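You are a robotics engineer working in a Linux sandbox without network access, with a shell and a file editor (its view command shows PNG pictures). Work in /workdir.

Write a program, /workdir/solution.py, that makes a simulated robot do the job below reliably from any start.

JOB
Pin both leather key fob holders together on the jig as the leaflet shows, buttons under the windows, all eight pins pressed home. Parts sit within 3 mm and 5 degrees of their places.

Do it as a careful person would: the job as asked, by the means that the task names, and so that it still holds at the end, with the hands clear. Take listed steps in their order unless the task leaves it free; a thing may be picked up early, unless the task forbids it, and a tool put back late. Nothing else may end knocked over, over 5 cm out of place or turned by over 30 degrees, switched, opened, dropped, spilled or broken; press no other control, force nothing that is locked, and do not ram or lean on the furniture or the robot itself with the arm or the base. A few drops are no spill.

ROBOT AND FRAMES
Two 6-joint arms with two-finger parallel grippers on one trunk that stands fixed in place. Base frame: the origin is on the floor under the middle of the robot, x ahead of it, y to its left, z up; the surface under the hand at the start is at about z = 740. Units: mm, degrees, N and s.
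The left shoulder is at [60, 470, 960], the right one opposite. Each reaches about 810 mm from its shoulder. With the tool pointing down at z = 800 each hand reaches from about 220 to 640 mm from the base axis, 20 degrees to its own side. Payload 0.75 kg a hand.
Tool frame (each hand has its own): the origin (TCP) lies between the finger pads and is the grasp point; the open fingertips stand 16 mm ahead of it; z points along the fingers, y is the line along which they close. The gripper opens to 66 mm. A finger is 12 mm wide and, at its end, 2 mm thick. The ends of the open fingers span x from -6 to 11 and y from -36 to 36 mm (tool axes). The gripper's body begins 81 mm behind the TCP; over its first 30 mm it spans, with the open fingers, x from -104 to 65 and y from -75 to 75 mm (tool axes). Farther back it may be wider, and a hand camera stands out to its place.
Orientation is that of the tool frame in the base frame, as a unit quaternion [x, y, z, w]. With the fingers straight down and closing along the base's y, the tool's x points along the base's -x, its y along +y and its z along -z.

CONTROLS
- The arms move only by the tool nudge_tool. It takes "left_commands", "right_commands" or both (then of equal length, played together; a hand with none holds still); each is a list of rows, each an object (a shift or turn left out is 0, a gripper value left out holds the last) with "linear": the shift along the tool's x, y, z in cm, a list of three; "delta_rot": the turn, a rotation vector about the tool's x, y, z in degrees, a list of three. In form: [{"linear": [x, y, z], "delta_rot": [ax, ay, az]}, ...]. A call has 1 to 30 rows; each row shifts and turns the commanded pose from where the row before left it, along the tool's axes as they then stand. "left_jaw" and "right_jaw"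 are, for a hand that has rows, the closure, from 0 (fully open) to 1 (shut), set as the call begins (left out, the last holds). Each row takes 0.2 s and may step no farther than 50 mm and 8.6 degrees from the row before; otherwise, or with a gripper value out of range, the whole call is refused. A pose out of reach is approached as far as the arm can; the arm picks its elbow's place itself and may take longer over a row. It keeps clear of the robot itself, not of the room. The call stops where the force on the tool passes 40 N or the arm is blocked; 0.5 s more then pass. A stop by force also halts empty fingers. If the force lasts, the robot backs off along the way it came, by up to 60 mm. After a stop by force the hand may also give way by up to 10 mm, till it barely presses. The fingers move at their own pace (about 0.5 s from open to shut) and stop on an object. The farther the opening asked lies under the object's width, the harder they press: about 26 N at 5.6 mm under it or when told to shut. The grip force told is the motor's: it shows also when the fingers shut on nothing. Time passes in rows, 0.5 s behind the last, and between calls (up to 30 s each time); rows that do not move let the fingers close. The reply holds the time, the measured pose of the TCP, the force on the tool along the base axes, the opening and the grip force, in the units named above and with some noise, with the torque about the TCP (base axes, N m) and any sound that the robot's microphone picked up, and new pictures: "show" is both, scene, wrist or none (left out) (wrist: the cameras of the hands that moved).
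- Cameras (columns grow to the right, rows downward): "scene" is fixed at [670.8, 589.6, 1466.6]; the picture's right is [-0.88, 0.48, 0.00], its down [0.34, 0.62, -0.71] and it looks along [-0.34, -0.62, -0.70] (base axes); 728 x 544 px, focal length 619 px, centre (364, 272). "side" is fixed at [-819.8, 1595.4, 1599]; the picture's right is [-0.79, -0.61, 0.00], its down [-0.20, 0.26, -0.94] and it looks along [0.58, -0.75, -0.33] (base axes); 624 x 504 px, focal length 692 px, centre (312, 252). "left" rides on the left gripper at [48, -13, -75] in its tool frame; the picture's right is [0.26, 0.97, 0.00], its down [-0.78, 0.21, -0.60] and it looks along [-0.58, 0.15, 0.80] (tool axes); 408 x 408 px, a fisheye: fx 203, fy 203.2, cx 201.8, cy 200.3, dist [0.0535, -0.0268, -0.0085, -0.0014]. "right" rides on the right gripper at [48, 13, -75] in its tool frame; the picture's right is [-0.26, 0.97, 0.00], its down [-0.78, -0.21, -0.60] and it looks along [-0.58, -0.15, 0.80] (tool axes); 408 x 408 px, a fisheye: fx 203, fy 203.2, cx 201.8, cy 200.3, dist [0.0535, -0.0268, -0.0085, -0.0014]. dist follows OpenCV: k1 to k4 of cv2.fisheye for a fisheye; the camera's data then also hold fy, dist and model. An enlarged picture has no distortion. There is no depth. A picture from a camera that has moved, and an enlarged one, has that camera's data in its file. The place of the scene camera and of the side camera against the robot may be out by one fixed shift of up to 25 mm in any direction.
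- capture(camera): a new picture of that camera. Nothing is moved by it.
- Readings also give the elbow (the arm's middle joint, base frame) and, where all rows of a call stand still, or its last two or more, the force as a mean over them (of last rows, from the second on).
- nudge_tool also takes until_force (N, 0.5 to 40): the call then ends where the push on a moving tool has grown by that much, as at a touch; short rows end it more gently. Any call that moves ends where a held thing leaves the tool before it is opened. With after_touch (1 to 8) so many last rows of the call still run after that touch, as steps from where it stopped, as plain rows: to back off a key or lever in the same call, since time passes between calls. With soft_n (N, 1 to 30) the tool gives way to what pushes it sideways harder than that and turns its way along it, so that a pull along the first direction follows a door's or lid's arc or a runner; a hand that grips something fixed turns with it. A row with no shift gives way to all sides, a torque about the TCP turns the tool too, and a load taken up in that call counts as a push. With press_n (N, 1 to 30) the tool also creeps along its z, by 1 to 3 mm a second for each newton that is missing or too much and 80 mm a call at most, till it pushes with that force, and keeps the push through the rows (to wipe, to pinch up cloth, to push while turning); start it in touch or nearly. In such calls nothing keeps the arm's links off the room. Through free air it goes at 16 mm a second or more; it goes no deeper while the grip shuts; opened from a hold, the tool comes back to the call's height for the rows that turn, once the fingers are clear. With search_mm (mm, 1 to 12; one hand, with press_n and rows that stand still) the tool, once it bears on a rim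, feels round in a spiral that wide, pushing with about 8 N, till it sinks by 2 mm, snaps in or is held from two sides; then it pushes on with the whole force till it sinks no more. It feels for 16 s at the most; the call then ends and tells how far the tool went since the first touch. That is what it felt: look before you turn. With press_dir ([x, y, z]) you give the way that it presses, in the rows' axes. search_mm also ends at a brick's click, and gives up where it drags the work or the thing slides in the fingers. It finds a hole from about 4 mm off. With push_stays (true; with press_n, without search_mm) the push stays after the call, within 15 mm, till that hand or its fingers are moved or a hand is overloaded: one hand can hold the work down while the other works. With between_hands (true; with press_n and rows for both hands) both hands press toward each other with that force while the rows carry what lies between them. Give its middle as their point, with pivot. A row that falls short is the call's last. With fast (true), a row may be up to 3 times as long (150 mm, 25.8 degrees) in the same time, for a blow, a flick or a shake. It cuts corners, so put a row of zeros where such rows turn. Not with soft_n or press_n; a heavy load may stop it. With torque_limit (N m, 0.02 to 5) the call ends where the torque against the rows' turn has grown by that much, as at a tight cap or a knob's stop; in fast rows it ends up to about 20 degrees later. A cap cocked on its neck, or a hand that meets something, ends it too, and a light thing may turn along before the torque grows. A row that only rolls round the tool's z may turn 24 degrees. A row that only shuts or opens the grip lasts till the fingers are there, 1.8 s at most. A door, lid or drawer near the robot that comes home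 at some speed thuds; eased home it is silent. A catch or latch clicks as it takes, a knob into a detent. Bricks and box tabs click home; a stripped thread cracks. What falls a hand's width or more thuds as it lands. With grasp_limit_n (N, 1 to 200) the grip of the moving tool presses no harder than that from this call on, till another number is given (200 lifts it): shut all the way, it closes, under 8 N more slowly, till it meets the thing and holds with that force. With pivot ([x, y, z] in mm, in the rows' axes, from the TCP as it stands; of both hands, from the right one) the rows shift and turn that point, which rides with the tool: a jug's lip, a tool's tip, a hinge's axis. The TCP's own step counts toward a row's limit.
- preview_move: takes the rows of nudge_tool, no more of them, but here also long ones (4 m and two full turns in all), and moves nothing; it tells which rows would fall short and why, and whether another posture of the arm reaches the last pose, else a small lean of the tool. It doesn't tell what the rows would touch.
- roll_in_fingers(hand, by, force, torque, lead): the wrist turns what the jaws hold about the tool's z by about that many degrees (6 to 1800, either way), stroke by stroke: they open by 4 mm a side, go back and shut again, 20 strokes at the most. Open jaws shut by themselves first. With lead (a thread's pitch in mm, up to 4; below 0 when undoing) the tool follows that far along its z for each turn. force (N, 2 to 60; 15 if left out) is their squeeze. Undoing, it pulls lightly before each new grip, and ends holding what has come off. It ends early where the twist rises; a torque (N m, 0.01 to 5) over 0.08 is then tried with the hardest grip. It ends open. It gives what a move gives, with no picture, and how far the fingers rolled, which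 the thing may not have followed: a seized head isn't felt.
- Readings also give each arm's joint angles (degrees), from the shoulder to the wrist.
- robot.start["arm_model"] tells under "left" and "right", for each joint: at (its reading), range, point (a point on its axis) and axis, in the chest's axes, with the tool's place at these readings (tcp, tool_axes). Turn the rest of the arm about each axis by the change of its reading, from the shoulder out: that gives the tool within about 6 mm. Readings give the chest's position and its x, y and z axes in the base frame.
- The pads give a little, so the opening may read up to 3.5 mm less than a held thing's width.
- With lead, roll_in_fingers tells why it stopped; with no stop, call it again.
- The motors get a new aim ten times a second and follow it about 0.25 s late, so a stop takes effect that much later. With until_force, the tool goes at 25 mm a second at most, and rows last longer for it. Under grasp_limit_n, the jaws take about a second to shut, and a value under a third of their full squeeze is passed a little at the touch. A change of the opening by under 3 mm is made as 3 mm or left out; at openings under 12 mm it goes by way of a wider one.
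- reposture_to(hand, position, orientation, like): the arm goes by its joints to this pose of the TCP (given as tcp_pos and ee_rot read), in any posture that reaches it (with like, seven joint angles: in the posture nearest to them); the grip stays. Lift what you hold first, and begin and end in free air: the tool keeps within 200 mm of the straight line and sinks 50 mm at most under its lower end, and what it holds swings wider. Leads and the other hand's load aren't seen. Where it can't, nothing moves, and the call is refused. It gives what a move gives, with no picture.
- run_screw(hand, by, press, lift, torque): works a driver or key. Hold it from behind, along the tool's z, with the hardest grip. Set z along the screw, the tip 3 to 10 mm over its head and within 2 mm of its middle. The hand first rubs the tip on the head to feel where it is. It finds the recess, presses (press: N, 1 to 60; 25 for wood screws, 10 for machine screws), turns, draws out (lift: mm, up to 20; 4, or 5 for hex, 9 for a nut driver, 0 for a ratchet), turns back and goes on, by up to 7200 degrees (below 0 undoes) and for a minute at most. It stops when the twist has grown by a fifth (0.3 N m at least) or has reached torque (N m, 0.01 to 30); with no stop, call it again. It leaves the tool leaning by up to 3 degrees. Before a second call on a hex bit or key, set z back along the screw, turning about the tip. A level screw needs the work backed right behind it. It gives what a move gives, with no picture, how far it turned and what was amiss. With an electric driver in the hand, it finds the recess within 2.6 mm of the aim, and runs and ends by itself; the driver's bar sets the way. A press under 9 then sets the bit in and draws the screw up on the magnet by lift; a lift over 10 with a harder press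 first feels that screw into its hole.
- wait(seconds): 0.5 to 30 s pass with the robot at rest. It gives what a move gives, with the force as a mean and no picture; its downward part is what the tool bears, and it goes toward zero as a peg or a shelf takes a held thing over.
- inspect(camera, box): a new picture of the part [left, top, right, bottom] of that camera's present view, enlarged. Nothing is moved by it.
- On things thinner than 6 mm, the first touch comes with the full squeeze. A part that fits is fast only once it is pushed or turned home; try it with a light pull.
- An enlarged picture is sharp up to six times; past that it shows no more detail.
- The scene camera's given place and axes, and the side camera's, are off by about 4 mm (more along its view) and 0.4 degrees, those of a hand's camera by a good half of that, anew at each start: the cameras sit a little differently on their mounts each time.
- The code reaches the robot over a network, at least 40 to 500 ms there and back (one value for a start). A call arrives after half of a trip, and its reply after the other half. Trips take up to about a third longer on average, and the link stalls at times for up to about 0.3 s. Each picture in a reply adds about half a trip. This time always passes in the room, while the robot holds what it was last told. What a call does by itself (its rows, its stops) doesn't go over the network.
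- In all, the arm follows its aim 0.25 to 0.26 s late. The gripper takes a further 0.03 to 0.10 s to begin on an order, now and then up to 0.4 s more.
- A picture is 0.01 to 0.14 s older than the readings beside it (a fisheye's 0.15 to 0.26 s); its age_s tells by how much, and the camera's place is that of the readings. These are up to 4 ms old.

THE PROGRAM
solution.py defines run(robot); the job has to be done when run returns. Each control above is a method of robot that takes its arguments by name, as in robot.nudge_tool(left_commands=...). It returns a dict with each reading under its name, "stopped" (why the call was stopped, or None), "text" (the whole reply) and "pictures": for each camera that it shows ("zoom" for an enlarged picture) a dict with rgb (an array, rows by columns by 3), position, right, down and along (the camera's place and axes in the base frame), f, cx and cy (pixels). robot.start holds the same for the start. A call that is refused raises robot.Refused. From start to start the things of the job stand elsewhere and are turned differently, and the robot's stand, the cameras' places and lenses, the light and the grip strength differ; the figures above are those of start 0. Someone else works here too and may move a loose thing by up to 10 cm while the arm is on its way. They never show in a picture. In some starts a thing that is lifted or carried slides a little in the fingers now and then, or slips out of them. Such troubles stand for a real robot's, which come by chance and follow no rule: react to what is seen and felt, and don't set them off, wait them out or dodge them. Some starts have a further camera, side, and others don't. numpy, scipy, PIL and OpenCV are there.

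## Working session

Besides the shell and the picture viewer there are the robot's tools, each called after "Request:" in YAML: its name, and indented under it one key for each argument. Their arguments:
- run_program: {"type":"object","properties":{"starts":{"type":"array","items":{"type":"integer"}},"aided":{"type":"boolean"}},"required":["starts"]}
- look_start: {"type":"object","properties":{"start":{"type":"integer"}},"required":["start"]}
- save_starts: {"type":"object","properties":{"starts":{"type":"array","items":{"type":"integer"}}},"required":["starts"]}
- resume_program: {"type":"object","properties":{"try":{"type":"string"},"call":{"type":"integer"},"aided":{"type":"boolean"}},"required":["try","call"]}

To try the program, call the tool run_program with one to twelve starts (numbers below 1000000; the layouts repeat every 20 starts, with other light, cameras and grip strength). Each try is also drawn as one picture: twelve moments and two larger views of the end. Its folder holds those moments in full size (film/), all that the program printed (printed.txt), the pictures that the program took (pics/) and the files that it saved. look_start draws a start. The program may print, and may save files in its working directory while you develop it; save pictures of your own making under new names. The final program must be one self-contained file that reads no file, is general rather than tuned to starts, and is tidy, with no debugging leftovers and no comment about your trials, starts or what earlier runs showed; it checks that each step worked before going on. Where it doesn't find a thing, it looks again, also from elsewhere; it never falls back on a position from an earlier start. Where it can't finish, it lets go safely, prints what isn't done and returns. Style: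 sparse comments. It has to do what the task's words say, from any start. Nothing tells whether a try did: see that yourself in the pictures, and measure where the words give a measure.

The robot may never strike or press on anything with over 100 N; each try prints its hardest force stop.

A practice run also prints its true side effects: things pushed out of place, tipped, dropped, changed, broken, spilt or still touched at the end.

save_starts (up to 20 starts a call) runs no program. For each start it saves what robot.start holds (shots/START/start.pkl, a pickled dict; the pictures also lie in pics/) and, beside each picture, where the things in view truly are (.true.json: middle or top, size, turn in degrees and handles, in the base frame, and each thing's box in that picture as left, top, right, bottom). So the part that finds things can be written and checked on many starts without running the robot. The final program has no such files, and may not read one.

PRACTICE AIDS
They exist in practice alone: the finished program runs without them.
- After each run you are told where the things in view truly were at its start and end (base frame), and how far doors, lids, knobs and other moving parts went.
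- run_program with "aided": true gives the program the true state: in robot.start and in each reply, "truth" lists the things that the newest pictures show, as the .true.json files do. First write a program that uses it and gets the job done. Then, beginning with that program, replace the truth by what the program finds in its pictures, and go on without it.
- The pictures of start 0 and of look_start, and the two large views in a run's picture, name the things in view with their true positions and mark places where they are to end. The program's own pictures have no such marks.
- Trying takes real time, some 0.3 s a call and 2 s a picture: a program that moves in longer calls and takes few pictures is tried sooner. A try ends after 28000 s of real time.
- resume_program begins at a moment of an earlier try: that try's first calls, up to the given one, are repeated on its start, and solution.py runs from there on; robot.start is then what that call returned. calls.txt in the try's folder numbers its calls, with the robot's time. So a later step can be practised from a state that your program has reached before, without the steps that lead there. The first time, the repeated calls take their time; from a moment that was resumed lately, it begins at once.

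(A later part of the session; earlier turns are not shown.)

```bash
cd /workdir; cat src/a_geom.py src/d_arm.py
```

```text
"""Pins two leather key fob holders together on their jig.

Millimetres and degrees throughout. The arms' readings are only a first guess: every grasp and
every placing is steered by fitting a 3D model of the kit to the hand cameras' pictures.
"""
import functools
import math
import re

import cv2
import numpy as np
from scipy.spatial import ConvexHull
from scipy.spatial.transform import Rotation

UP = np.array([0.0, 0.0, 1.0])


# ---------------------------------------------------------------- geometry

def unit(v):
    v = np.asarray(v, float)
    return v / (np.linalg.norm(v, axis=-1, keepdims=True) + 1e-12)


def turn(v):
    return cv2.Rodrigues(np.radians(np.asarray(v, float)))[0]


def turn_of(R):
    return np.degrees(Rotation.from_matrix(R).as_rotvec())


def rot_y(a):
    c, s = math.cos(math.radians(a)), math.sin(math.radians(a))
    return np.array([[c, 0, s], [0, 1, 0], [-s, 0, c]])


def rot_z(a):
    c, s = math.cos(math.radians(a)), math.sin(math.radians(a))
    return np.array([[c, -s, 0], [s, c, 0], [0, 0, 1]])


def pose(p=(0, 0, 0), R=np.eye(3)):
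    M = np.zeros(np.broadcast_shapes(np.shape(p)[:-1], np.shape(R)[:-2]) + (4, 4))
    M[..., :3, :3], M[..., :3, 3], M[..., 3, 3] = R, p, 1
    return M


def inv(M):
    return pose(-M[:3, :3].T @ M[:3, 3], M[:3, :3].T)


def apply(M, X):
    return np.asarray(X, float) @ M[:3, :3].T + M[:3, 3]


def shifted(M, d):
    return pose(M[..., :3, 3] + d, M[..., :3, :3])


def twist(x, centre):
    """The motion that turns by x[3:] about centre and shifts by x[:3]."""
    R = turn(x[3:])
    return pose(centre + x[:3] - R @ centre, R)


def gap_between(A, B):
    """Shift and turn that lead from pose A to pose B, in base axes."""
    return np.r_[B[:3, 3] - A[:3, 3], turn_of(B[:3, :3] @ A[:3, :3].T)]


def yaw_of(M):
    return math.degrees(math.atan2(M[1, 0], M[0, 0]))


def lean_of(M):
    return math.degrees(math.acos(np.clip(M[2, 2], -1, 1)))


def wrap(a):
    return (a + 180) % 360 - 180


def frame_along(z):
    z = unit(z)
    x = unit(np.cross(UP, z)) if abs(z[2]) < 0.99 else unit(np.cross([0, 1, 0], z))
    return np.column_stack([x, np.cross(z, x), z])


def outline(a, b, r, z, centre=(0, 0), n=6):
    """A rounded rectangle of half sizes a and b, anticlockwise."""
    pts = []
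    for k, (sx, sy) in enumerate(((1, 1), (-1, 1), (-1, -1), (1, -1))):
        for t in (np.linspace(0, 90, n + 1) if r > 0 else [45]):
            t = math.radians(t + 90 * k)
            pts.append([centre[0] + sx * (a - r) + r * math.cos(t), centre[1] + sy * (b - r) + r * math.sin(t), z])
    pts = np.array(pts)
    return pts[np.linalg.norm(pts - np.roll(pts, 1, 0), axis=1) > 1e-6]


def ring(r, z, centre=(0, 0), n=24):
    t = np.arange(n) * 2 * np.pi / n
    return np.column_stack([centre[0] + r * np.cos(t), centre[1] + r * np.sin(t), np.full(n, float(z))])


def along_loop(loop, step):
    """Evenly spaced points on a closed line, and its direction at each."""
    seg = np.roll(loop, -1, 0) - loop
    length = np.linalg.norm(seg, axis=1)
    ends = np.r_[0, np.cumsum(length)]
    n = max(8, int(round(ends[-1] / step)))
    s = (np.arange(n) + 0.5) * ends[-1] / n
    i = np.searchsorted(ends, s) - 1
    return loop[i] + seg[i] * ((s - ends[i]) / length[i])[:, None], unit(seg[i])


# ---------------------------------------------------------------- the arms

class Trouble(Exception):
    """A step did not work out; it may be tried again."""


def hinge(axis, angles):
    """Turns about the x (0), y (1) or z (2) axis, for any number of angles."""
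    c, s = np.cos(np.radians(angles)), np.sin(np.radians(angles))
    i, j = (axis + 1) % 3, (axis + 2) % 3
    R = np.zeros(np.shape(angles) + (3, 3))
    R[..., axis, axis], R[..., i, i], R[..., j, j], R[..., i, j], R[..., j, i] = 1, c, c, -s, s
    return R


class Chain:
    """An arm's kinematics. Its angles are zero with the arm stretched straight up."""

    def __init__(self, start, side):
        model = start["arm_model"][side]
        P = np.array(model["point"]) + start["chest position"]
        upper = P[3] - P[1]
        self.shoulder = P[1]
        self.lengths = [np.linalg.norm(upper), np.linalg.norm(P[5] - P[3]), math.dist(model["tcp"], model["point"][5])]
        sign = math.copysign(1, model["axis"][0][2])
        crank = math.degrees(math.atan2(math.hypot(*upper[:2]), upper[2])) - model["at"][1]
        self.signs, self.zeros = np.array([sign, 1, 1, sign, 1, sign]), np.array([0, crank, -crank, 0, 0, 0])
        self.low, self.high = (np.delete(model["range"], 2, 0) + self.zeros[:, None]).T
        self.low[2], self.low[4] = 14, 6

    def settle(self, angles, M):
        """The joint angles that agree best with the rounded readings of both the joints and the tool."""
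        q = np.delete(angles, 2) * self.signs + self.zeros
        J = self.jacobian(q)
        return q + np.linalg.solve(J.T @ J + 1.2 * np.eye(6), J.T @ gap_between(self.forward(q), M))

    def links(self, q):
        """The tool's pose, and each joint's axis and a point on it."""
        R, p, axes, points = np.eye(3), self.shoulder, [], []
        for k, (axis, length) in enumerate(zip((2, 1, 1, 2, 1, 2), (0, *self.lengths[:2], 0, self.lengths[2], 0))):
            R = R @ hinge(axis, q[..., k])
            axes.append(R[..., axis])
            points.append(p + 0 * R[..., 2])
            p = p + R[..., 2] * length
        return pose(p, R), np.stack(axes, -2), np.stack(points, -2)

    def forward(self, q):
        return self.links(q)[0]

    def jacobian(self, q):
        M, axes, points = self.links(q)
        return np.hstack([np.radians(np.cross(axes, M[:3, 3] - points)), axes]).T

    def levers(self, q):
        """How the hand's weight loads each joint."""
        M, axes, points = self.links(q)
        weight = M[..., :3, :] @ [-25, 0, -110, 1]
        return np.cross(weight[..., None, :] - points, axes)[..., 2] / [500, 500, 300, 100, 100, 100]

    def inverse(self, M):
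        a, b, c = self.lengths
        w = M[..., :3, 3] - M[..., :3, 2] * c - self.shoulder
        d = np.minimum(np.linalg.norm(w, axis=-1), a + b - 1e-6)
        heading = np.degrees(np.arctan2(w[..., 1], w[..., 0]))
        slope = np.degrees(np.arctan2(np.hypot(w[..., 0], w[..., 1]), w[..., 2]))
        upper = slope - np.degrees(np.arccos((a * a + d * d - b * b) / (2 * a * d)))
        fore = slope + np.degrees(np.arccos((b * b + d * d - a * a) / (2 * b * d)))
        W = np.swapaxes(hinge(2, heading) @ hinge(1, fore), -1, -2) @ M[..., :3, :3]
        wrist = [np.arctan2(W[..., 1, 2], W[..., 0, 2]), np.arccos(np.clip(W[..., 2, 2], -1, 1)),
                 np.arctan2(W[..., 2, 1], -W[..., 2, 0])]
        return np.stack([heading, upper, fore - upper, *np.degrees(wrist)], -1)

    def room(self, q):
        """Degrees to the nearest limit, a straight elbow or wrist included."""
        return np.minimum(q - self.low, self.high - q).min(-1)


class Calibration:
    """Where the tool truly is at given joint readings, learnt from the pictures by a Kalman filter.

    The state: a passing and a lasting offset of each joint, its sag, the shoulder's place, the tool's mount.
    """
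    SPREAD = np.r_[0.1, 0.1, 0.1, 0.25, 0.2, 0.25, 1.5, 1.5, 1.5, 2, 2, 2, 0.01, 1.5, 1.5, 1.5, 1.5, 0.5,
                   20, 20, 5, 1.5, 1.5, 1.5, 0.4, 0.4, 0.4]

    def __init__(self, chain):
        self.chain, self.x, self.P = chain, np.zeros(len(self.SPREAD)), np.diag(self.SPREAD ** 2)

    def offsets(self, q):
        return self.x[:6] + self.x[6:12] + self.x[12:18] * self.chain.levers(q)

    def true_pose(self, q):
        M = self.chain.forward(q + self.offsets(q))
        return pose(self.x[18:21]) @ M @ twist(self.x[21:], np.zeros(3))

    def joints_for(self, T):
        true = self.chain.inverse(pose(-self.x[18:21]) @ T @ inv(twist(self.x[21:], np.zeros(3))))
        q = true - self.offsets(true - self.offsets(true))
        q[..., 2] *= true[..., 2] > 8
        return q

    def slopes(self, q):
        J, R = self.chain.jacobian(q + self.offsets(q)), self.true_pose(q)[:3, :3]
        return np.hstack([J, J, J * self.chain.levers(q), np.eye(6, 3), np.kron(np.eye(2), R)])

    def spread(self, q):
        H = self.slopes(q)
        return np.linalg.cholesky(H @ self.P @ H.T + 1e-6 * np.eye(6))

    def age(self, travel):
        keep = math.exp(-travel / 150)
        self.x[:6] *= keep
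        self.P[:6] *= keep
        self.P[:, :6] *= keep
        self.P[:6, :6] += np.diag(self.SPREAD[:6] ** 2) * (1 - keep ** 2)

    def doubt(self, factor):
        self.P[:6, :6] += np.diag((factor * self.SPREAD[:6]) ** 2)

    def learn(self, q, seen, information):
        floor = np.diag([0.1, 0.1, 0.1, 0.04, 0.04, 0.04]) ** 2
        H = self.slopes(q)
        S = H @ self.P @ H.T
        for _ in range(2):
            self.x += self.P @ H.T @ np.linalg.solve(S + 1e-5 * np.eye(6), gap_between(self.true_pose(q), seen))
        noise = np.linalg.inv(information + 1e-6 * np.eye(6)) + floor
        self.P -= self.P @ H.T @ np.linalg.solve(S + noise, H @ self.P)
        self.P = (self.P + self.P.T) / 2


class Friction:
    """Each joint rests a little off its command (sag), and follows it only beyond a dead band (play).

    Each move misses its aim by a new small shift, and each turn leaves a small error till the next.
    A Kalman filter learns the sags, the plays and that error.
    """
    STIFFNESS = np.array([3000, 4700, 3900, 2700, 2700, 2700])  # N mm for each degree
    SHIFT_ERROR, TURN_ERROR = np.array([0.22, 0.22, 0.4]), 0.25

    def __init__(self):
        self.x = np.array([0, 0.4, -0.1, 0, 0, 0, 0.15, 0.85, 0.43, 0.16, 0.18, 0.17, 0, 0, 0])
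        self.P = np.diag(np.r_[0.05, 0.2, 0.15, 0.08, 0.15, 0.05, 0.25 * self.x[6:12], 0, 0, 0] ** 2)
        self.gearing = np.zeros((6, 6))

    def response(self, q, command, x=None):
        x = self.x if x is None else x
        pull, play = command + x[..., :6] + x[..., 12:] @ self.gearing[:, 3:].T - q, np.abs(x[..., 6:12])
        return pull - 0.95 * np.clip(pull, -play, play)

    def lag(self, way):
        return self.x[:6] - 0.95 * way * self.x[6:12]

    def samples(self, n, rng):
        """States that may be the true one, and the errors of joint angles that a move may bring."""
        z = rng.standard_normal((n // 2, 18))
        z = np.vstack([z, -z]) / np.sqrt(np.mean(z ** 2, 0))
        x = self.x + z[:, :15] @ np.linalg.cholesky(self.P + 1e-9 * np.eye(15)).T
        return x, (self.SHIFT_ERROR * z[:, 15:]) @ self.gearing[:, :3].T

    def age(self, jacobian, travel, turned):
        self.gearing = np.linalg.inv(jacobian)
        drift = np.array([0.2, 1, 1, 0.6, 0.6, 0.2, 0.2, 1, 0.6, 0.3, 0.3, 0.2, 0, 0, 0])
        self.P += np.diag(drift ** 2) * (1e-5 + min(4e-5 * travel, 0.004))
        if turned:
            self.x[12:], self.P[12:], self.P[:, 12:] = 0, 0, 0
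            self.P[12:, 12:] = self.TURN_ERROR ** 2 * np.eye(3)

    def learn(self, q, command, moved):
        """Learns from the joints that have moved from q, or should have."""
        expected = self.response(q, command)
        way = np.sign(expected + moved)
        least = 0.05 * self.x[6:12] + 0.04
        H = np.hstack([np.eye(6), -0.95 * np.diag(way), self.gearing[:, 3:]])
        noise = (self.gearing[:, :3] * self.SHIFT_ERROR ** 2) @ self.gearing[:, :3].T
        noise += np.diag(np.where(way * moved > least, 0.03, np.where(way * expected > least, 0.07, 100)) ** 2)
        gain = self.P @ H.T @ np.linalg.inv(H @ self.P @ H.T + noise)
        self.x += gain @ np.clip(q + moved - command - H @ self.x, -1.5, 1.5)
        self.x[6:12] = np.clip(self.x[6:12], 0.05, 1.4)
        self.P -= gain @ H @ self.P


class Arm:
    """Moves are planned in joint angles and sent as rows, with each joint's friction allowed for."""

    def __init__(self, robot, side):
        self.robot, self.side, self.sign = robot, side, 1 if side == "left" else -1
        self.chain = Chain(robot.start, side)
        self.calibration = Calibration(self.chain)
        self.friction = Friction()
        self.q, self.sounds = None, set()
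        self.note(robot.start)
        self.command = self.chain.inverse(self.read)
        self.lens = View(robot.start["pictures"][side])
        self.camera = inv(self.read) @ self.lens.read
        self.fingers = [Body("finger", finger_shape(k), pose(), k) for k in (1, -1)]
        self.palm = Body("palm", palm_shape(self.sign), pose())
        self.held, self.hold = None, None

    def note(self, reply):
        def get(name):
            return np.array(reply[f"{self.side}_{name}"], float)
        self.reply, self.gap = reply, float(get("finger_gap"))
        self.sounds.update(re.findall(r"\w+", " ".join(re.findall(r"heard:.*", reply.get("text", "")))))
        self.force = get("mean force" if f"{self.side}_mean force" in reply else "ft_force")
        self.read = pose(get("tcp_pos"), Rotation.from_quat(get("ee_rot")).as_matrix())
        before, self.q = self.q, self.chain.settle(get("joint angles"), self.read)
        if before is not None:
            self.calibration.age(1 + np.abs(self.q - before) @ [8, 8, 6, 3, 3, 1.5])

    @property
    def pose(self):
        return self.calibration.true_pose(self.q)

    def riders(self):
        """The hand's own parts and what it holds, each put where it now is."""
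        T = self.palm.pose = self.pose
        for finger in self.fingers:
            finger.pose = T @ pose([0, finger.side * self.gap / 2, 0])
        if self.held:
            self.held.pose = T @ self.hold
        return self.fingers + [self.palm] + [self.held] * bool(self.held)

    def send(self, waypoints, still=0, opening=None, **options):
        """Commands these joint angles, a row each. Returns why the arm stopped early, or None."""
        rows, M = [], self.chain.forward(self.command)
        for q in waypoints:
            step = inv(M) @ self.chain.forward(q)
            shift, turned = step[:3, 3].round(1), turn_of(step[:3, :3]).round(2)
            rows.append({"linear": (shift / 10).tolist(), "delta_rot": turned.tolist()})
            M = M @ pose(shift, turn(turned))
        command = self.chain.inverse(M)
        self.friction.age(self.chain.jacobian(command), np.abs(command - self.command).sum(),
                          any(any(row["delta_rot"]) for row in rows))
        rows += [{"linear": [0, 0, 0]}] * still
        if opening is not None:
            options[f"{self.side}_jaw"] = float(np.clip(1 - opening / 66, 0, 1))
        for k in range(0, len(rows), 30):
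            self.note(self.robot.nudge_tool(**{f"{self.side}_commands": rows[k:k + 30]}, **options))
            if self.reply["stopped"]:
                self.command = self.q.copy()
                return self.reply["stopped"]
        self.command = command
        return None

    def line(self, a, b, step):
        """Joint angles from a to b, close enough for one row each."""
        for n in range(1 + int(np.abs(b - a).max() / 9), 200):
            points = np.linspace(a, b, n + 1)
            M = self.chain.forward(points)
            turned = Rotation.from_matrix(M[1:, :3, :3] @ np.swapaxes(M[:-1, :3, :3], 1, 2)).magnitude()
            if np.linalg.norm(np.diff(M[:, :3, 3], axis=0), axis=1).max() < step and np.degrees(turned.max()) < 8:
                break
        return list(points[1:])

    def follow(self, path, step=40, free=True, **options):
        """Goes through these joint angles; free says that nothing will be touched."""
        waypoints, q, command = [], self.q, self.command
        for goal in path:
            before, moving = q, np.abs(goal - q) > 0.05
            lag = np.where(moving, self.friction.lag(np.sign(goal - q)), q - command)
            if np.abs(goal - q).max() > 0.5 and np.abs(q - lag - command).max() > 0.5:
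                waypoints += self.line(command, q - lag, 45)
                command = q - lag
            waypoints += self.line(command, goal - lag, step)
            q, command = goal, goal - lag
        stopped = self.send(waypoints, **options)
        if free and not stopped:
            self.friction.learn(before, self.command, self.q - before)
        return stopped

    def straight(self, T):
        """Joint angles along the straight way to a true pose."""
        here = self.pose
        way = gap_between(here, T)
        n = int(max(np.linalg.norm(way[:3]) / 25, np.linalg.norm(way[3:]) / 10)) + 1
        return [self.calibration.joints_for(twist(way * k / n, here[:3, 3]) @ here) for k in range(1, n + 1)]

    def move(self, T, **options):
        return self.follow(self.straight(T), **options)

    def slide(self, shift, step=5, **options):
        """Shifts the command without turning it, which the arm follows more exactly than any turn."""
        M, n = self.chain.forward(self.command), int(np.linalg.norm(shift) / step) + 1
        return self.send([self.chain.inverse(shifted(M, np.multiply(shift, k / n))) for k in range(1, n + 1)], **options)

    def trim(self, point, goal, weight, onward=0.0, push=None):
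        """Brings a point given in tool axes to goal by the slide that is expected to miss least.

        A miss in height counts by weight, and the swerve that a further descent would begin with by
        onward. Where there may be a touch, push is its force, and the slide is kept short.
        """
        T, q, friction = self.pose, self.q, self.friction
        J = self.chain.jacobian(q + self.calibration.offsets(q))
        at_point = J[:3] + np.radians(np.cross(J[3:].T, T[:3, :3] @ point)).T
        per_shift = np.linalg.inv(self.chain.jacobian(self.command))[:, :3]
        loaded = self.command + np.degrees(at_point[2]) * (push or 0) / friction.STIFFNESS
        wanted, rng = goal - apply(T, point), np.random.default_rng(0)
        shift, (states, errors) = wanted, friction.samples(20, rng)
        thrift = 0.001 if push is None else 0.03 / (1 + push) ** 2
        for width in (8, 4, 2, 1, 0.4, 0.15):
            tries = shift + np.vstack([np.zeros(3), width * rng.standard_normal((150, 3))])
            command = loaded + (tries @ per_shift.T)[:, None]
            moved = friction.response(q, command + errors, states)
            further = friction.response(q + moved, command - 3 * per_shift[:, 2], states)
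            misses = (moved @ at_point.T - wanted) * [1, 1, weight], onward * (further @ at_point.T + 3 * UP) * [1, 1, 0.3]
            cost = sum(np.sum(miss ** 2, 2).mean(1) for miss in misses) + thrift * np.sum((tries - wanted) ** 2, 1)
            shift = tries[np.argmin(cost)]
        if self.slide(shift, 5, still=1 if push is None else 3):
            raise Trouble(f"the {self.side} hand met something")
        if push is None:
            friction.learn(q, self.command, self.q - q)

    def sink(self, point, goal, push=None):
        """Lowers the point to goal without turning back, steering as it goes."""
        for _ in range(8 if push is None else 5):
            above = (apply(self.pose, point) - goal)[2]
            if above < 0.7:
                break
            self.trim(point, goal + max(0.6 * above - 1.2, 0) * UP, 0.5 if above > 3 else 0.8, 0.7, push)

    def home_in(self, point, goal, tolerance, slack, push=None):
        """Trims till the point is at goal, within slack mm in height. Returns whether it got there."""
        for _ in range(10):
            miss = apply(self.pose, point) - goal
            level = abs(miss[2]) < slack
            if level and np.abs(miss[:2]).max() < tolerance:
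                return True
            self.trim(point, goal, 0.35 if level else 1.2, 0, push)
        return False

    def miss(self, T, points):
        """How far some points of the tool are off their places at pose T: aside at worst, and above."""
        off = apply(self.pose, points) - apply(T, points)
        return np.hypot(off[:, 0], off[:, 1]).max(), off[:, 2].mean()

    def set_jaws(self, opening, **options):
        return self.send([], 4, opening, **options)


def tool_axes(heading, tilt, roll=0.0):
    """Fingers down, leaning toward heading by tilt; with no roll the camera trails on the low side."""
    return hinge(2, heading) @ hinge(1, 180 - np.asarray(tilt, float)) @ hinge(2, roll)
```

```bash
cd /workdir; cat src/g_job.py
```

```text
# ---------------------------------------------------------------- the job

GATES = {"plain shell": 5.5, "remote": 7, "welt": 11, "window shell": 8}  # how high a part is lined up
HOVER = 14
TIP = np.array([0, 0, PIN_TIP])
NEEDLE, SNAP = PIN_COLLAR - PIN_TIP, 4.5
LOOKOUTS = [(-100, 190), (-100, 0), (110, 0), (110, 190), (110, 360), (-100, 380), (0, 100), (-190, 300), (0, 480)]


class Job:
    def __init__(self, robot):
        self.robot, self.bench = robot, Bench(robot)
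        self.active, self.opening, self.lost_at = None, 66, None
        self.pinned, self.pressed, self.drags = {}, set(), {}

    def park(self, arm):
        q = arm.chain.inverse(pose([340, arm.sign * 470, 1010], tool_axes(0, 10, -90 * arm.sign)))
        travel(self.bench, arm, q)

    def use(self, arm):
        """One arm works at a time; the other waits at its side."""
        if self.active not in (None, arm):
            self.park(self.active)
        self.active = arm

    def hover(self, arm, x, y, height=1000):
        """Puts the camera over a place on the board, looking down, as nearly as the arm reaches."""
        self.use(arm)
        eye = apply(self.bench.board.pose, [x, y, height])
        out = eye[:2] - arm.chain.shoulder[:2]
        for short in range(0, 400, 20):
            R = tool_axes(math.degrees(math.atan2(out[1], out[0])) + 35 * arm.sign, 35, 180)
            q = arm.calibration.joints_for(pose(eye - np.r_[short * unit(out), 0] - R @ arm.camera[:3, 3], R))
            if arm.chain.room(q) > 8:
                break
        travel(self.bench, arm, q, opening=66)

    def survey(self):
        bench = self.bench
        for arm in bench.arms:
            q = arm.chain.inverse(pose([340, arm.sign * 470, 1040], tool_axes(0, 10, -90 * arm.sign)))
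            arm.follow([q], opening=66)
        scene = View(self.robot.capture(camera="scene")["pictures"]["scene"])
        if not bench.find_kit(scene):
            raise Trouble("the kit was not found")
        bench.find_leaflet([scene])
        for arm in bench.arms:
            for n, (x, y) in enumerate(((0, 290), (0, 80), (-170, 80), (-170, 290))):
                self.hover(arm, x, arm.sign * y)
                view = bench.look(arm)[0]
                if n == 0:
                    bench.measure_fingers(arm)
                    view = bench.look(arm)[0]
                bench.seek_missing(arm, view)
        bench.platform.pose = pose(np.mean([arm.calibration.x[18:21] for arm in bench.arms], axis=0))
        self.search()

    def search(self, enough=None, near=None):
        """Looks for what is missing, round where it was last seen and then all over the bench."""
        bench = self.bench
        places = [(x, k * y, k) for k in (-1, 1) for x, y in LOOKOUTS]
        if near is not None:
            x, y, _ = apply(inv(bench.board.pose), near)
            places = [(x + dx, y + dy, self.active.sign) for dx, dy in ((-20, 0), (-70, -70), (-70, 70), (60, 0))] + places
        for x, y, sign in places:
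            if enough() if enough else not bench.missing and len(bench.pins) == 8:
                return
            arm = bench.arms[sign < 0]
            self.hover(arm, x, y, 960)
            bench.seek_missing(arm, bench.look(arm, insist=False)[0])

    def lose(self, body, why):
        self.bench.loose.remove(body)
        self.lost_at = body.at
        raise Trouble(f"the {body} {why}")

    # ---- steering

    def line_up(self, arm, T, points, gate, tolerance):
        """Brings points of the tool to gate mm over their places at T, always coming from above."""
        centre = np.mean(points, axis=0)
        for n in range(5):
            aside, above = arm.miss(T, points)
            if aside < tolerance + 0.05 * n and abs(above - gate) < 1.2:
                return
            turned = np.linalg.norm(gap_between(arm.pose, T)[3:] * [0.4, 0.4, 1])
            if above < gate + 1 + aside or turned > tolerance + 0.3:
                path = arm.straight(shifted(T, (gate + 22) * UP)) + [arm.calibration.joints_for(shifted(T, (gate + 13) * UP))]
                if arm.follow(path, free=above > gate - 2):
                    raise Trouble(f"the {arm.side} hand met something")
            arm.sink(centre, apply(T, centre) + gate * UP)

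    def steer(self, arm, see, gate, tolerance):
        """Lines the hand up till new pictures agree. see() gives its goal, and the points of it that matter."""
        for n in range(7):
            T, points = see()
            aside, above = arm.miss(T, points)
            if aside < tolerance + 0.4 + 0.06 * n and abs(above - gate) < 2.5:
                return T, points
            self.line_up(arm, T, points, gate, tolerance)
        raise Trouble(f"the {arm.side} hand could not be lined up")

    def rise(self, arm, height=25):
        start = arm.pose
        arm.follow([arm.calibration.joints_for(shifted(start, h * UP)) for h in np.linspace(0, height, 4)[1:]], free=False)

    def push(self, arm, point, goal, limit):
        """Pushes the point straight down toward goal, harder as it is held up, to the force that limit(height) allows.

        Returns how high over goal it got.
        """
        force, above = 0.0, (apply(arm.pose, point) - goal)[2]
        for _ in range(30):
            if above < 0.6 or force > limit(above):
                break
            arm.trim(point, goal + max(above - 2.5, -1) * UP, 0.9, 0.7, force)
            before, above = above, (apply(arm.pose, point) - goal)[2]
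            if before - above < 0.9:
                force += 1.5 + 0.15 * force
        for force in np.arange(force - 12, 0, -12).tolist() + [0] * (force > 2):
            arm.trim(point, goal + above * UP, 0.9, 0, force)
        return above

    # ---- picking up and putting down

    def spy(self, arm, body):
        """Looks at a thing that lies under the hand, and brings its pose up to date."""
        views, before = self.bench.look(arm, lambda: corners_of(body, 4), body, False), body.pose
        for shift, angle in ((3, 4), (7, 12)):
            if sure(self.bench.refit(arm, views, body, shift, angle, 4), 0.5, 30):
                body.pose = spun_like(body.pose, before) if body.kind == "pin" else body.pose
                return
            body.pose = before
        self.lose(body, "is no longer where it was")

    def pick(self, leg):
        bench, arm, body, tool, opening = self.bench, leg.arm, leg.body, leg.grasp.tools, leg.grasp.opening
        self.use(arm)
        body.pose, terrain = leg.source, bench.terrain(body)
        gate = np.clip(1 - bench.terrain().clearance(arm, (body.pose @ tool)[None], opening, 4)[0], 5, 22)
        travel(bench, arm, arm.calibration.joints_for(shifted(body.pose @ tool, (gate + HOVER) * UP)), opening=opening)

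        def see():
            self.spy(arm, body)
            if np.isinf(cheapest(arm, terrain, (body.pose @ tool)[None, None], opening, slack=3)[0][0]):
                raise Trouble(f"the {body} has shifted")
            return body.pose @ tool, [PAD + [0, k * opening / 3, 0] for k in (1, -1)]

        tolerance = min(0.3 * (opening - leg.grasp.width), 1.2)
        T, _ = self.steer(arm, see, gate, tolerance)
        arm.sink(PAD, apply(T, PAD) + 0.3 * UP, 0)
        arm.home_in(PAD, apply(T, PAD), tolerance, 0.6, 0)
        arm.set_jaws(0)
        if abs(arm.gap + 1.5 - leg.grasp.width) > 3:
            arm.set_jaws(opening)
            raise Trouble(f"the fingers missed the {body}")
        arm.held, arm.hold, self.opening = body, inv(arm.pose) @ body.pose, opening
        arm.hold[1, 3] = inv(tool)[1, 3]
        self.rise(arm)

    def watch(self, arm, leg, lift, points, marks):
        """Carries the held thing to lift mm over its place; returns a function that sees where the hand must go."""
        bench, body = self.bench, arm.held
        travel(bench, arm, arm.calibration.joints_for(shifted(leg.place @ inv(arm.hold), (lift + HOVER) * UP)))
        terrain = bench.terrain()

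        def see():
            views = bench.look(arm, lambda: np.vstack([corners_of(arm.riders()[-1], 4), marks]), insist=leg.last)
            seen = bench.measure_hold(arm, views)
            if leg.last:
                if not seen:
                    raise Trouble(f"the {body} can't be made out in the fingers")
                bench.sharpen(arm, views, [b for b in bench.bodies() if b.kind != "pin"])
            T = leg.place @ inv(arm.hold)
            if np.isinf(cheapest(arm, terrain, T[None, None], self.opening, slack=12 - 9 * leg.last)[0][0]):
                raise Trouble(f"the {body} has slid in the fingers")
            return T, apply(arm.hold, points)
        return see

    def release(self, arm):
        arm.riders()
        arm.set_jaws(self.opening)
        arm.held = None
        self.rise(arm)

    def put(self, leg):
        arm, body = leg.arm, leg.body
        gate, tolerance = (GATES[body.kind], 0.45) if leg.last else (6, 2)
        corners = [(x, y, 0) for x, y in HOLES] if leg.last else [(0, 0, 0)]
        see = self.watch(arm, leg, gate, corners, corners_of(Body(body.kind, body.shape, leg.place), 4))
        for n in range(4):
            T, points = self.steer(arm, see, gate, tolerance)
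            centre = np.mean(points, axis=0)
            arm.sink(centre, apply(T, centre) + 0.6 * UP, 0)
            aside, above = arm.miss(T, points)
            if n == 3 or (aside < tolerance + 0.15 + 0.1 * n and above < 2):
                break
            self.line_up(arm, T, points, gate, tolerance)
        self.release(arm)
        body.pose = shifted(body.pose, (leg.place[2, 3] - body.at[2]) * UP)
        if leg.last:
            self.examine(arm, body)

    def examine(self, arm, body):
        """Measures how a part sits on the jig."""
        bench, before = self.bench, body.pose
        views = bench.look(arm, corners_of(body, 6), body)
        bench.sharpen(arm, views, bench.fixed)
        for shift, angle in ((1.5, 2), (5, 8)):
            if sure(fit_body(views, body, bench.bodies(arm), spread_of(shift, angle), 4), 0.6, 100):
                return
            body.pose = before
        self.lose(body, "is not where it was put")

    def drag(self, bodies):
        """Draws one of these things into the open with a fingertip on its top."""
        bench = self.bench
        plans = [(plan_drag(bench, body, self.drags.get(body, [])), body) for body in bodies]
        (cost, arm, tool, top, shift), body = min(plans, key=lambda p: p[0][0])
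        if np.isinf(cost):
            raise Trouble(f"the {body} is out of reach")
        self.drags.setdefault(body, []).append(shift)
        self.use(arm)
        travel(bench, arm, arm.calibration.joints_for(shifted(tool, top + 20 * UP)), opening=40)
        point, before = inv(tool)[:3, 3], body.at
        self.spy(arm, body)
        top = top + body.at - before
        arm.set_jaws(0)
        self.line_up(arm, shifted(tool, top), [point], 2, 1)
        arm.trim(point, top, 1, 0, 2.5)
        for k in (0.25, 0.5, 0.75, 1):
            arm.trim(point, top + k * shift, 1, 0, 2.5)
        self.rise(arm)
        arm.set_jaws(40)
        body.pose = shifted(body.pose, 0.6 * shift)
        self.spy(arm, body)

    def next_leg(self, bodies, goal, may_finish=True):
        """Has one of these things in hand, and returns where it goes next."""
        arm = self.active
        if arm.held:
            leg = Planner(self.bench, [arm.held], goal).go_on(arm, self.opening, may_finish)
            if leg is None:
                raise Trouble(f"there is no place for the {arm.held}")
            return leg
        leg = Planner(self.bench, bodies, goal).fetch()
        if leg is None:
            self.drag(bodies)
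        else:
            self.pick(leg)
        return leg

    def recover(self, trouble):
        """After a step that went wrong: gets clear, and notes whether the hand has lost its load."""
        arm = self.active
        print(f"Trying again: {trouble}.")
        arm.note(self.robot.wait(seconds=0.5))
        if arm.held and arm.gap < 4:
            self.lost_at = arm.riders()[-1].at
            self.bench.loose.remove(arm.held)
            arm.held = None
        self.rise(arm, 15)

    # ---- the leaflet's steps

    def seated(self, body, tolerance):
        place = self.bench.place_of(body.kind, body.side)
        corners = [(x, y, 0) for x, y in HOLES]
        off = apply(body.pose, corners) - apply(place, corners)
        aside = np.hypot(off[:, 0], off[:, 1]).max()
        if body.kind == "remote":
            return aside < 3.5 and off[:, 2].mean() < 0.9 and lean_of(body.pose) < 3.5
        return aside < (1.6 if body.kind == "plain shell" else tolerance) and off[:, 2].max() < 2

    def lay(self, body):
        bench, goal, puts, troubles = self.bench, self.bench.place_of(body.kind, body.side), 0, 0
        for _ in range(16):
            try:
                self.search(lambda: body in bench.loose, self.lost_at)
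                if body not in bench.loose:
                    break
                leg = self.next_leg([body], goal, troubles < 3)
                if leg:
                    self.put(leg)
                    puts, troubles = puts + leg.last, 0
                    if leg.last and self.seated(body, 0.75 + 0.15 * puts):
                        return
            except Trouble as trouble:
                troubles += 1
                self.recover(trouble)
        raise Trouble(f"the {body} could not be laid on the jig")

    def home_of(self, hole):
        side, x, y = hole
        return self.bench.place_of("window shell", side) @ pose([x, y, FLANGE - PIN_COLLAR])

    def insert(self, leg, hole, aim):
        """Feeds the held pin into its hole with a light push, and lets go once it is through the leather."""
        bench, arm, pin, home = self.bench, leg.arm, leg.body, self.home_of(hole)
        layers = [bench.parts[kind, hole[0]] for kind in ("plain shell", "welt", "window shell")]
        middle = np.average([apply(b.pose, [*hole[1:], 0]) for b in layers], 0, (1, 2, 3))
        mouth = np.r_[middle[:2] + aim, home[2, 3] + PIN_COLLAR]
        leg.place = shifted(leg.place, mouth - apply(home, PIN_COLLAR * UP))
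        see = self.watch(arm, leg, NEEDLE - SNAP + 2, [TIP], mouth + box((-16, 16), (-16, 16), [0]))
        _, (tip,) = self.steer(arm, see, NEEDLE - SNAP + 2, 0.35)
        above = self.push(arm, tip, mouth - (NEEDLE - SNAP) * UP, lambda left: 5.5 if left > 11.5 else 7.5)
        if above > 4.5:
            raise Trouble(f"the pin was held up {NEEDLE - SNAP - above:.0f} mm into its hole")
        self.release(arm)
        pin.pose = spun_like(shifted(home, (SNAP + max(above, 0)) * UP), pin.pose)
        views = bench.look(arm, corners_of(pin, 10), pin)
        result = fit_body(views, pin, bench.bodies(arm), spread_of([0.5, 0.5, 3], [2, 2, 0.01]), 4, mouth)
        if not sure(result, 0.5, 30) or math.dist(apply(pin.pose, TIP)[:2], mouth[:2]) > 2.5:
            self.lose(pin, "does not stand in its hole")
        self.pinned[hole] = pin

    def pin_up(self):
        bench = self.bench
        tries = {(side, x, y): 0 for x, y in HOLES for side in (1, -1)}
        troubles = 0

        def spare():
            return [pin for pin in bench.pins if pin not in self.pinned.values()]

        for _ in range(80):
            holes = [hole for hole in tries if hole not in self.pinned]
            if not holes:
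                return
            try:
                if not self.active.held and (self.lost_at is not None or not spare()):
                    self.search(None, self.lost_at)
                    self.lost_at = None
                if not spare():
                    break
                hole = min(holes, key=lambda h: tries[h] // 3)
                leg = self.next_leg(spare(), shifted(self.home_of(hole), SNAP * UP), troubles < 4)
                if leg and leg.last:
                    n, tries[hole] = tries[hole], tries[hole] + 1
                    self.insert(leg, hole, 0.7 * (n > 1) * rot_z(137 * n)[:2, 0])
                elif leg:
                    self.put(leg)
                troubles = 0
            except Trouble as trouble:
                troubles += 1
                self.recover(trouble)
        raise Trouble(f"{8 - len(self.pinned)} of the pins could not be set")

    def press(self, hole):
        """Presses a pin home with the shut fingertips."""
        bench, pin, home = self.bench, self.pinned[hole], self.home_of(hole)
        end = apply(home, PIN_TOP * UP)
        top = end + (pin.at - home[:3, 3])[2] * UP
        _, arm, tool = best_touch(bench, bench.terrain(pin), [end], [180])
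        self.use(arm)
        point = inv(tool)[:3, 3]
        travel(bench, arm, arm.calibration.joints_for(shifted(tool, top + HOVER * UP)), opening=0)
        bench.look(arm)
        self.line_up(arm, shifted(tool, top), [point], 2, 0.8)
        arm.sounds.clear()
        above = self.push(arm, point, end - 3 * UP, lambda left: 0 if "snap" in arm.sounds and left < 5 else 33) - 3
        self.rise(arm)
        if above > 1.8:
            pin.pose = shifted(home, above * UP)
            raise Trouble(f"a pin stands {above:.0f} mm proud")
        pin.pose = home
        if above < -2.2 and "snap" not in arm.sounds:
            self.lose(self.pinned.pop(hole), "is not in its hole")
        self.pressed.add(hole)

    def work(self):
        self.survey()
        for kind in LAYERS:
            for side in (1, -1):
                self.lay(self.bench.parts[kind, side])
        for _ in range(4):
            self.pin_up()
            for hole in sorted(self.pinned.keys() - self.pressed):
                try:
                    self.press(hole)
                except Trouble as trouble:
                    self.recover(trouble)
            if len(self.pressed) == 8:
                return
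        raise Trouble(f"{8 - len(self.pressed)} of the pins could not be pressed home")
```

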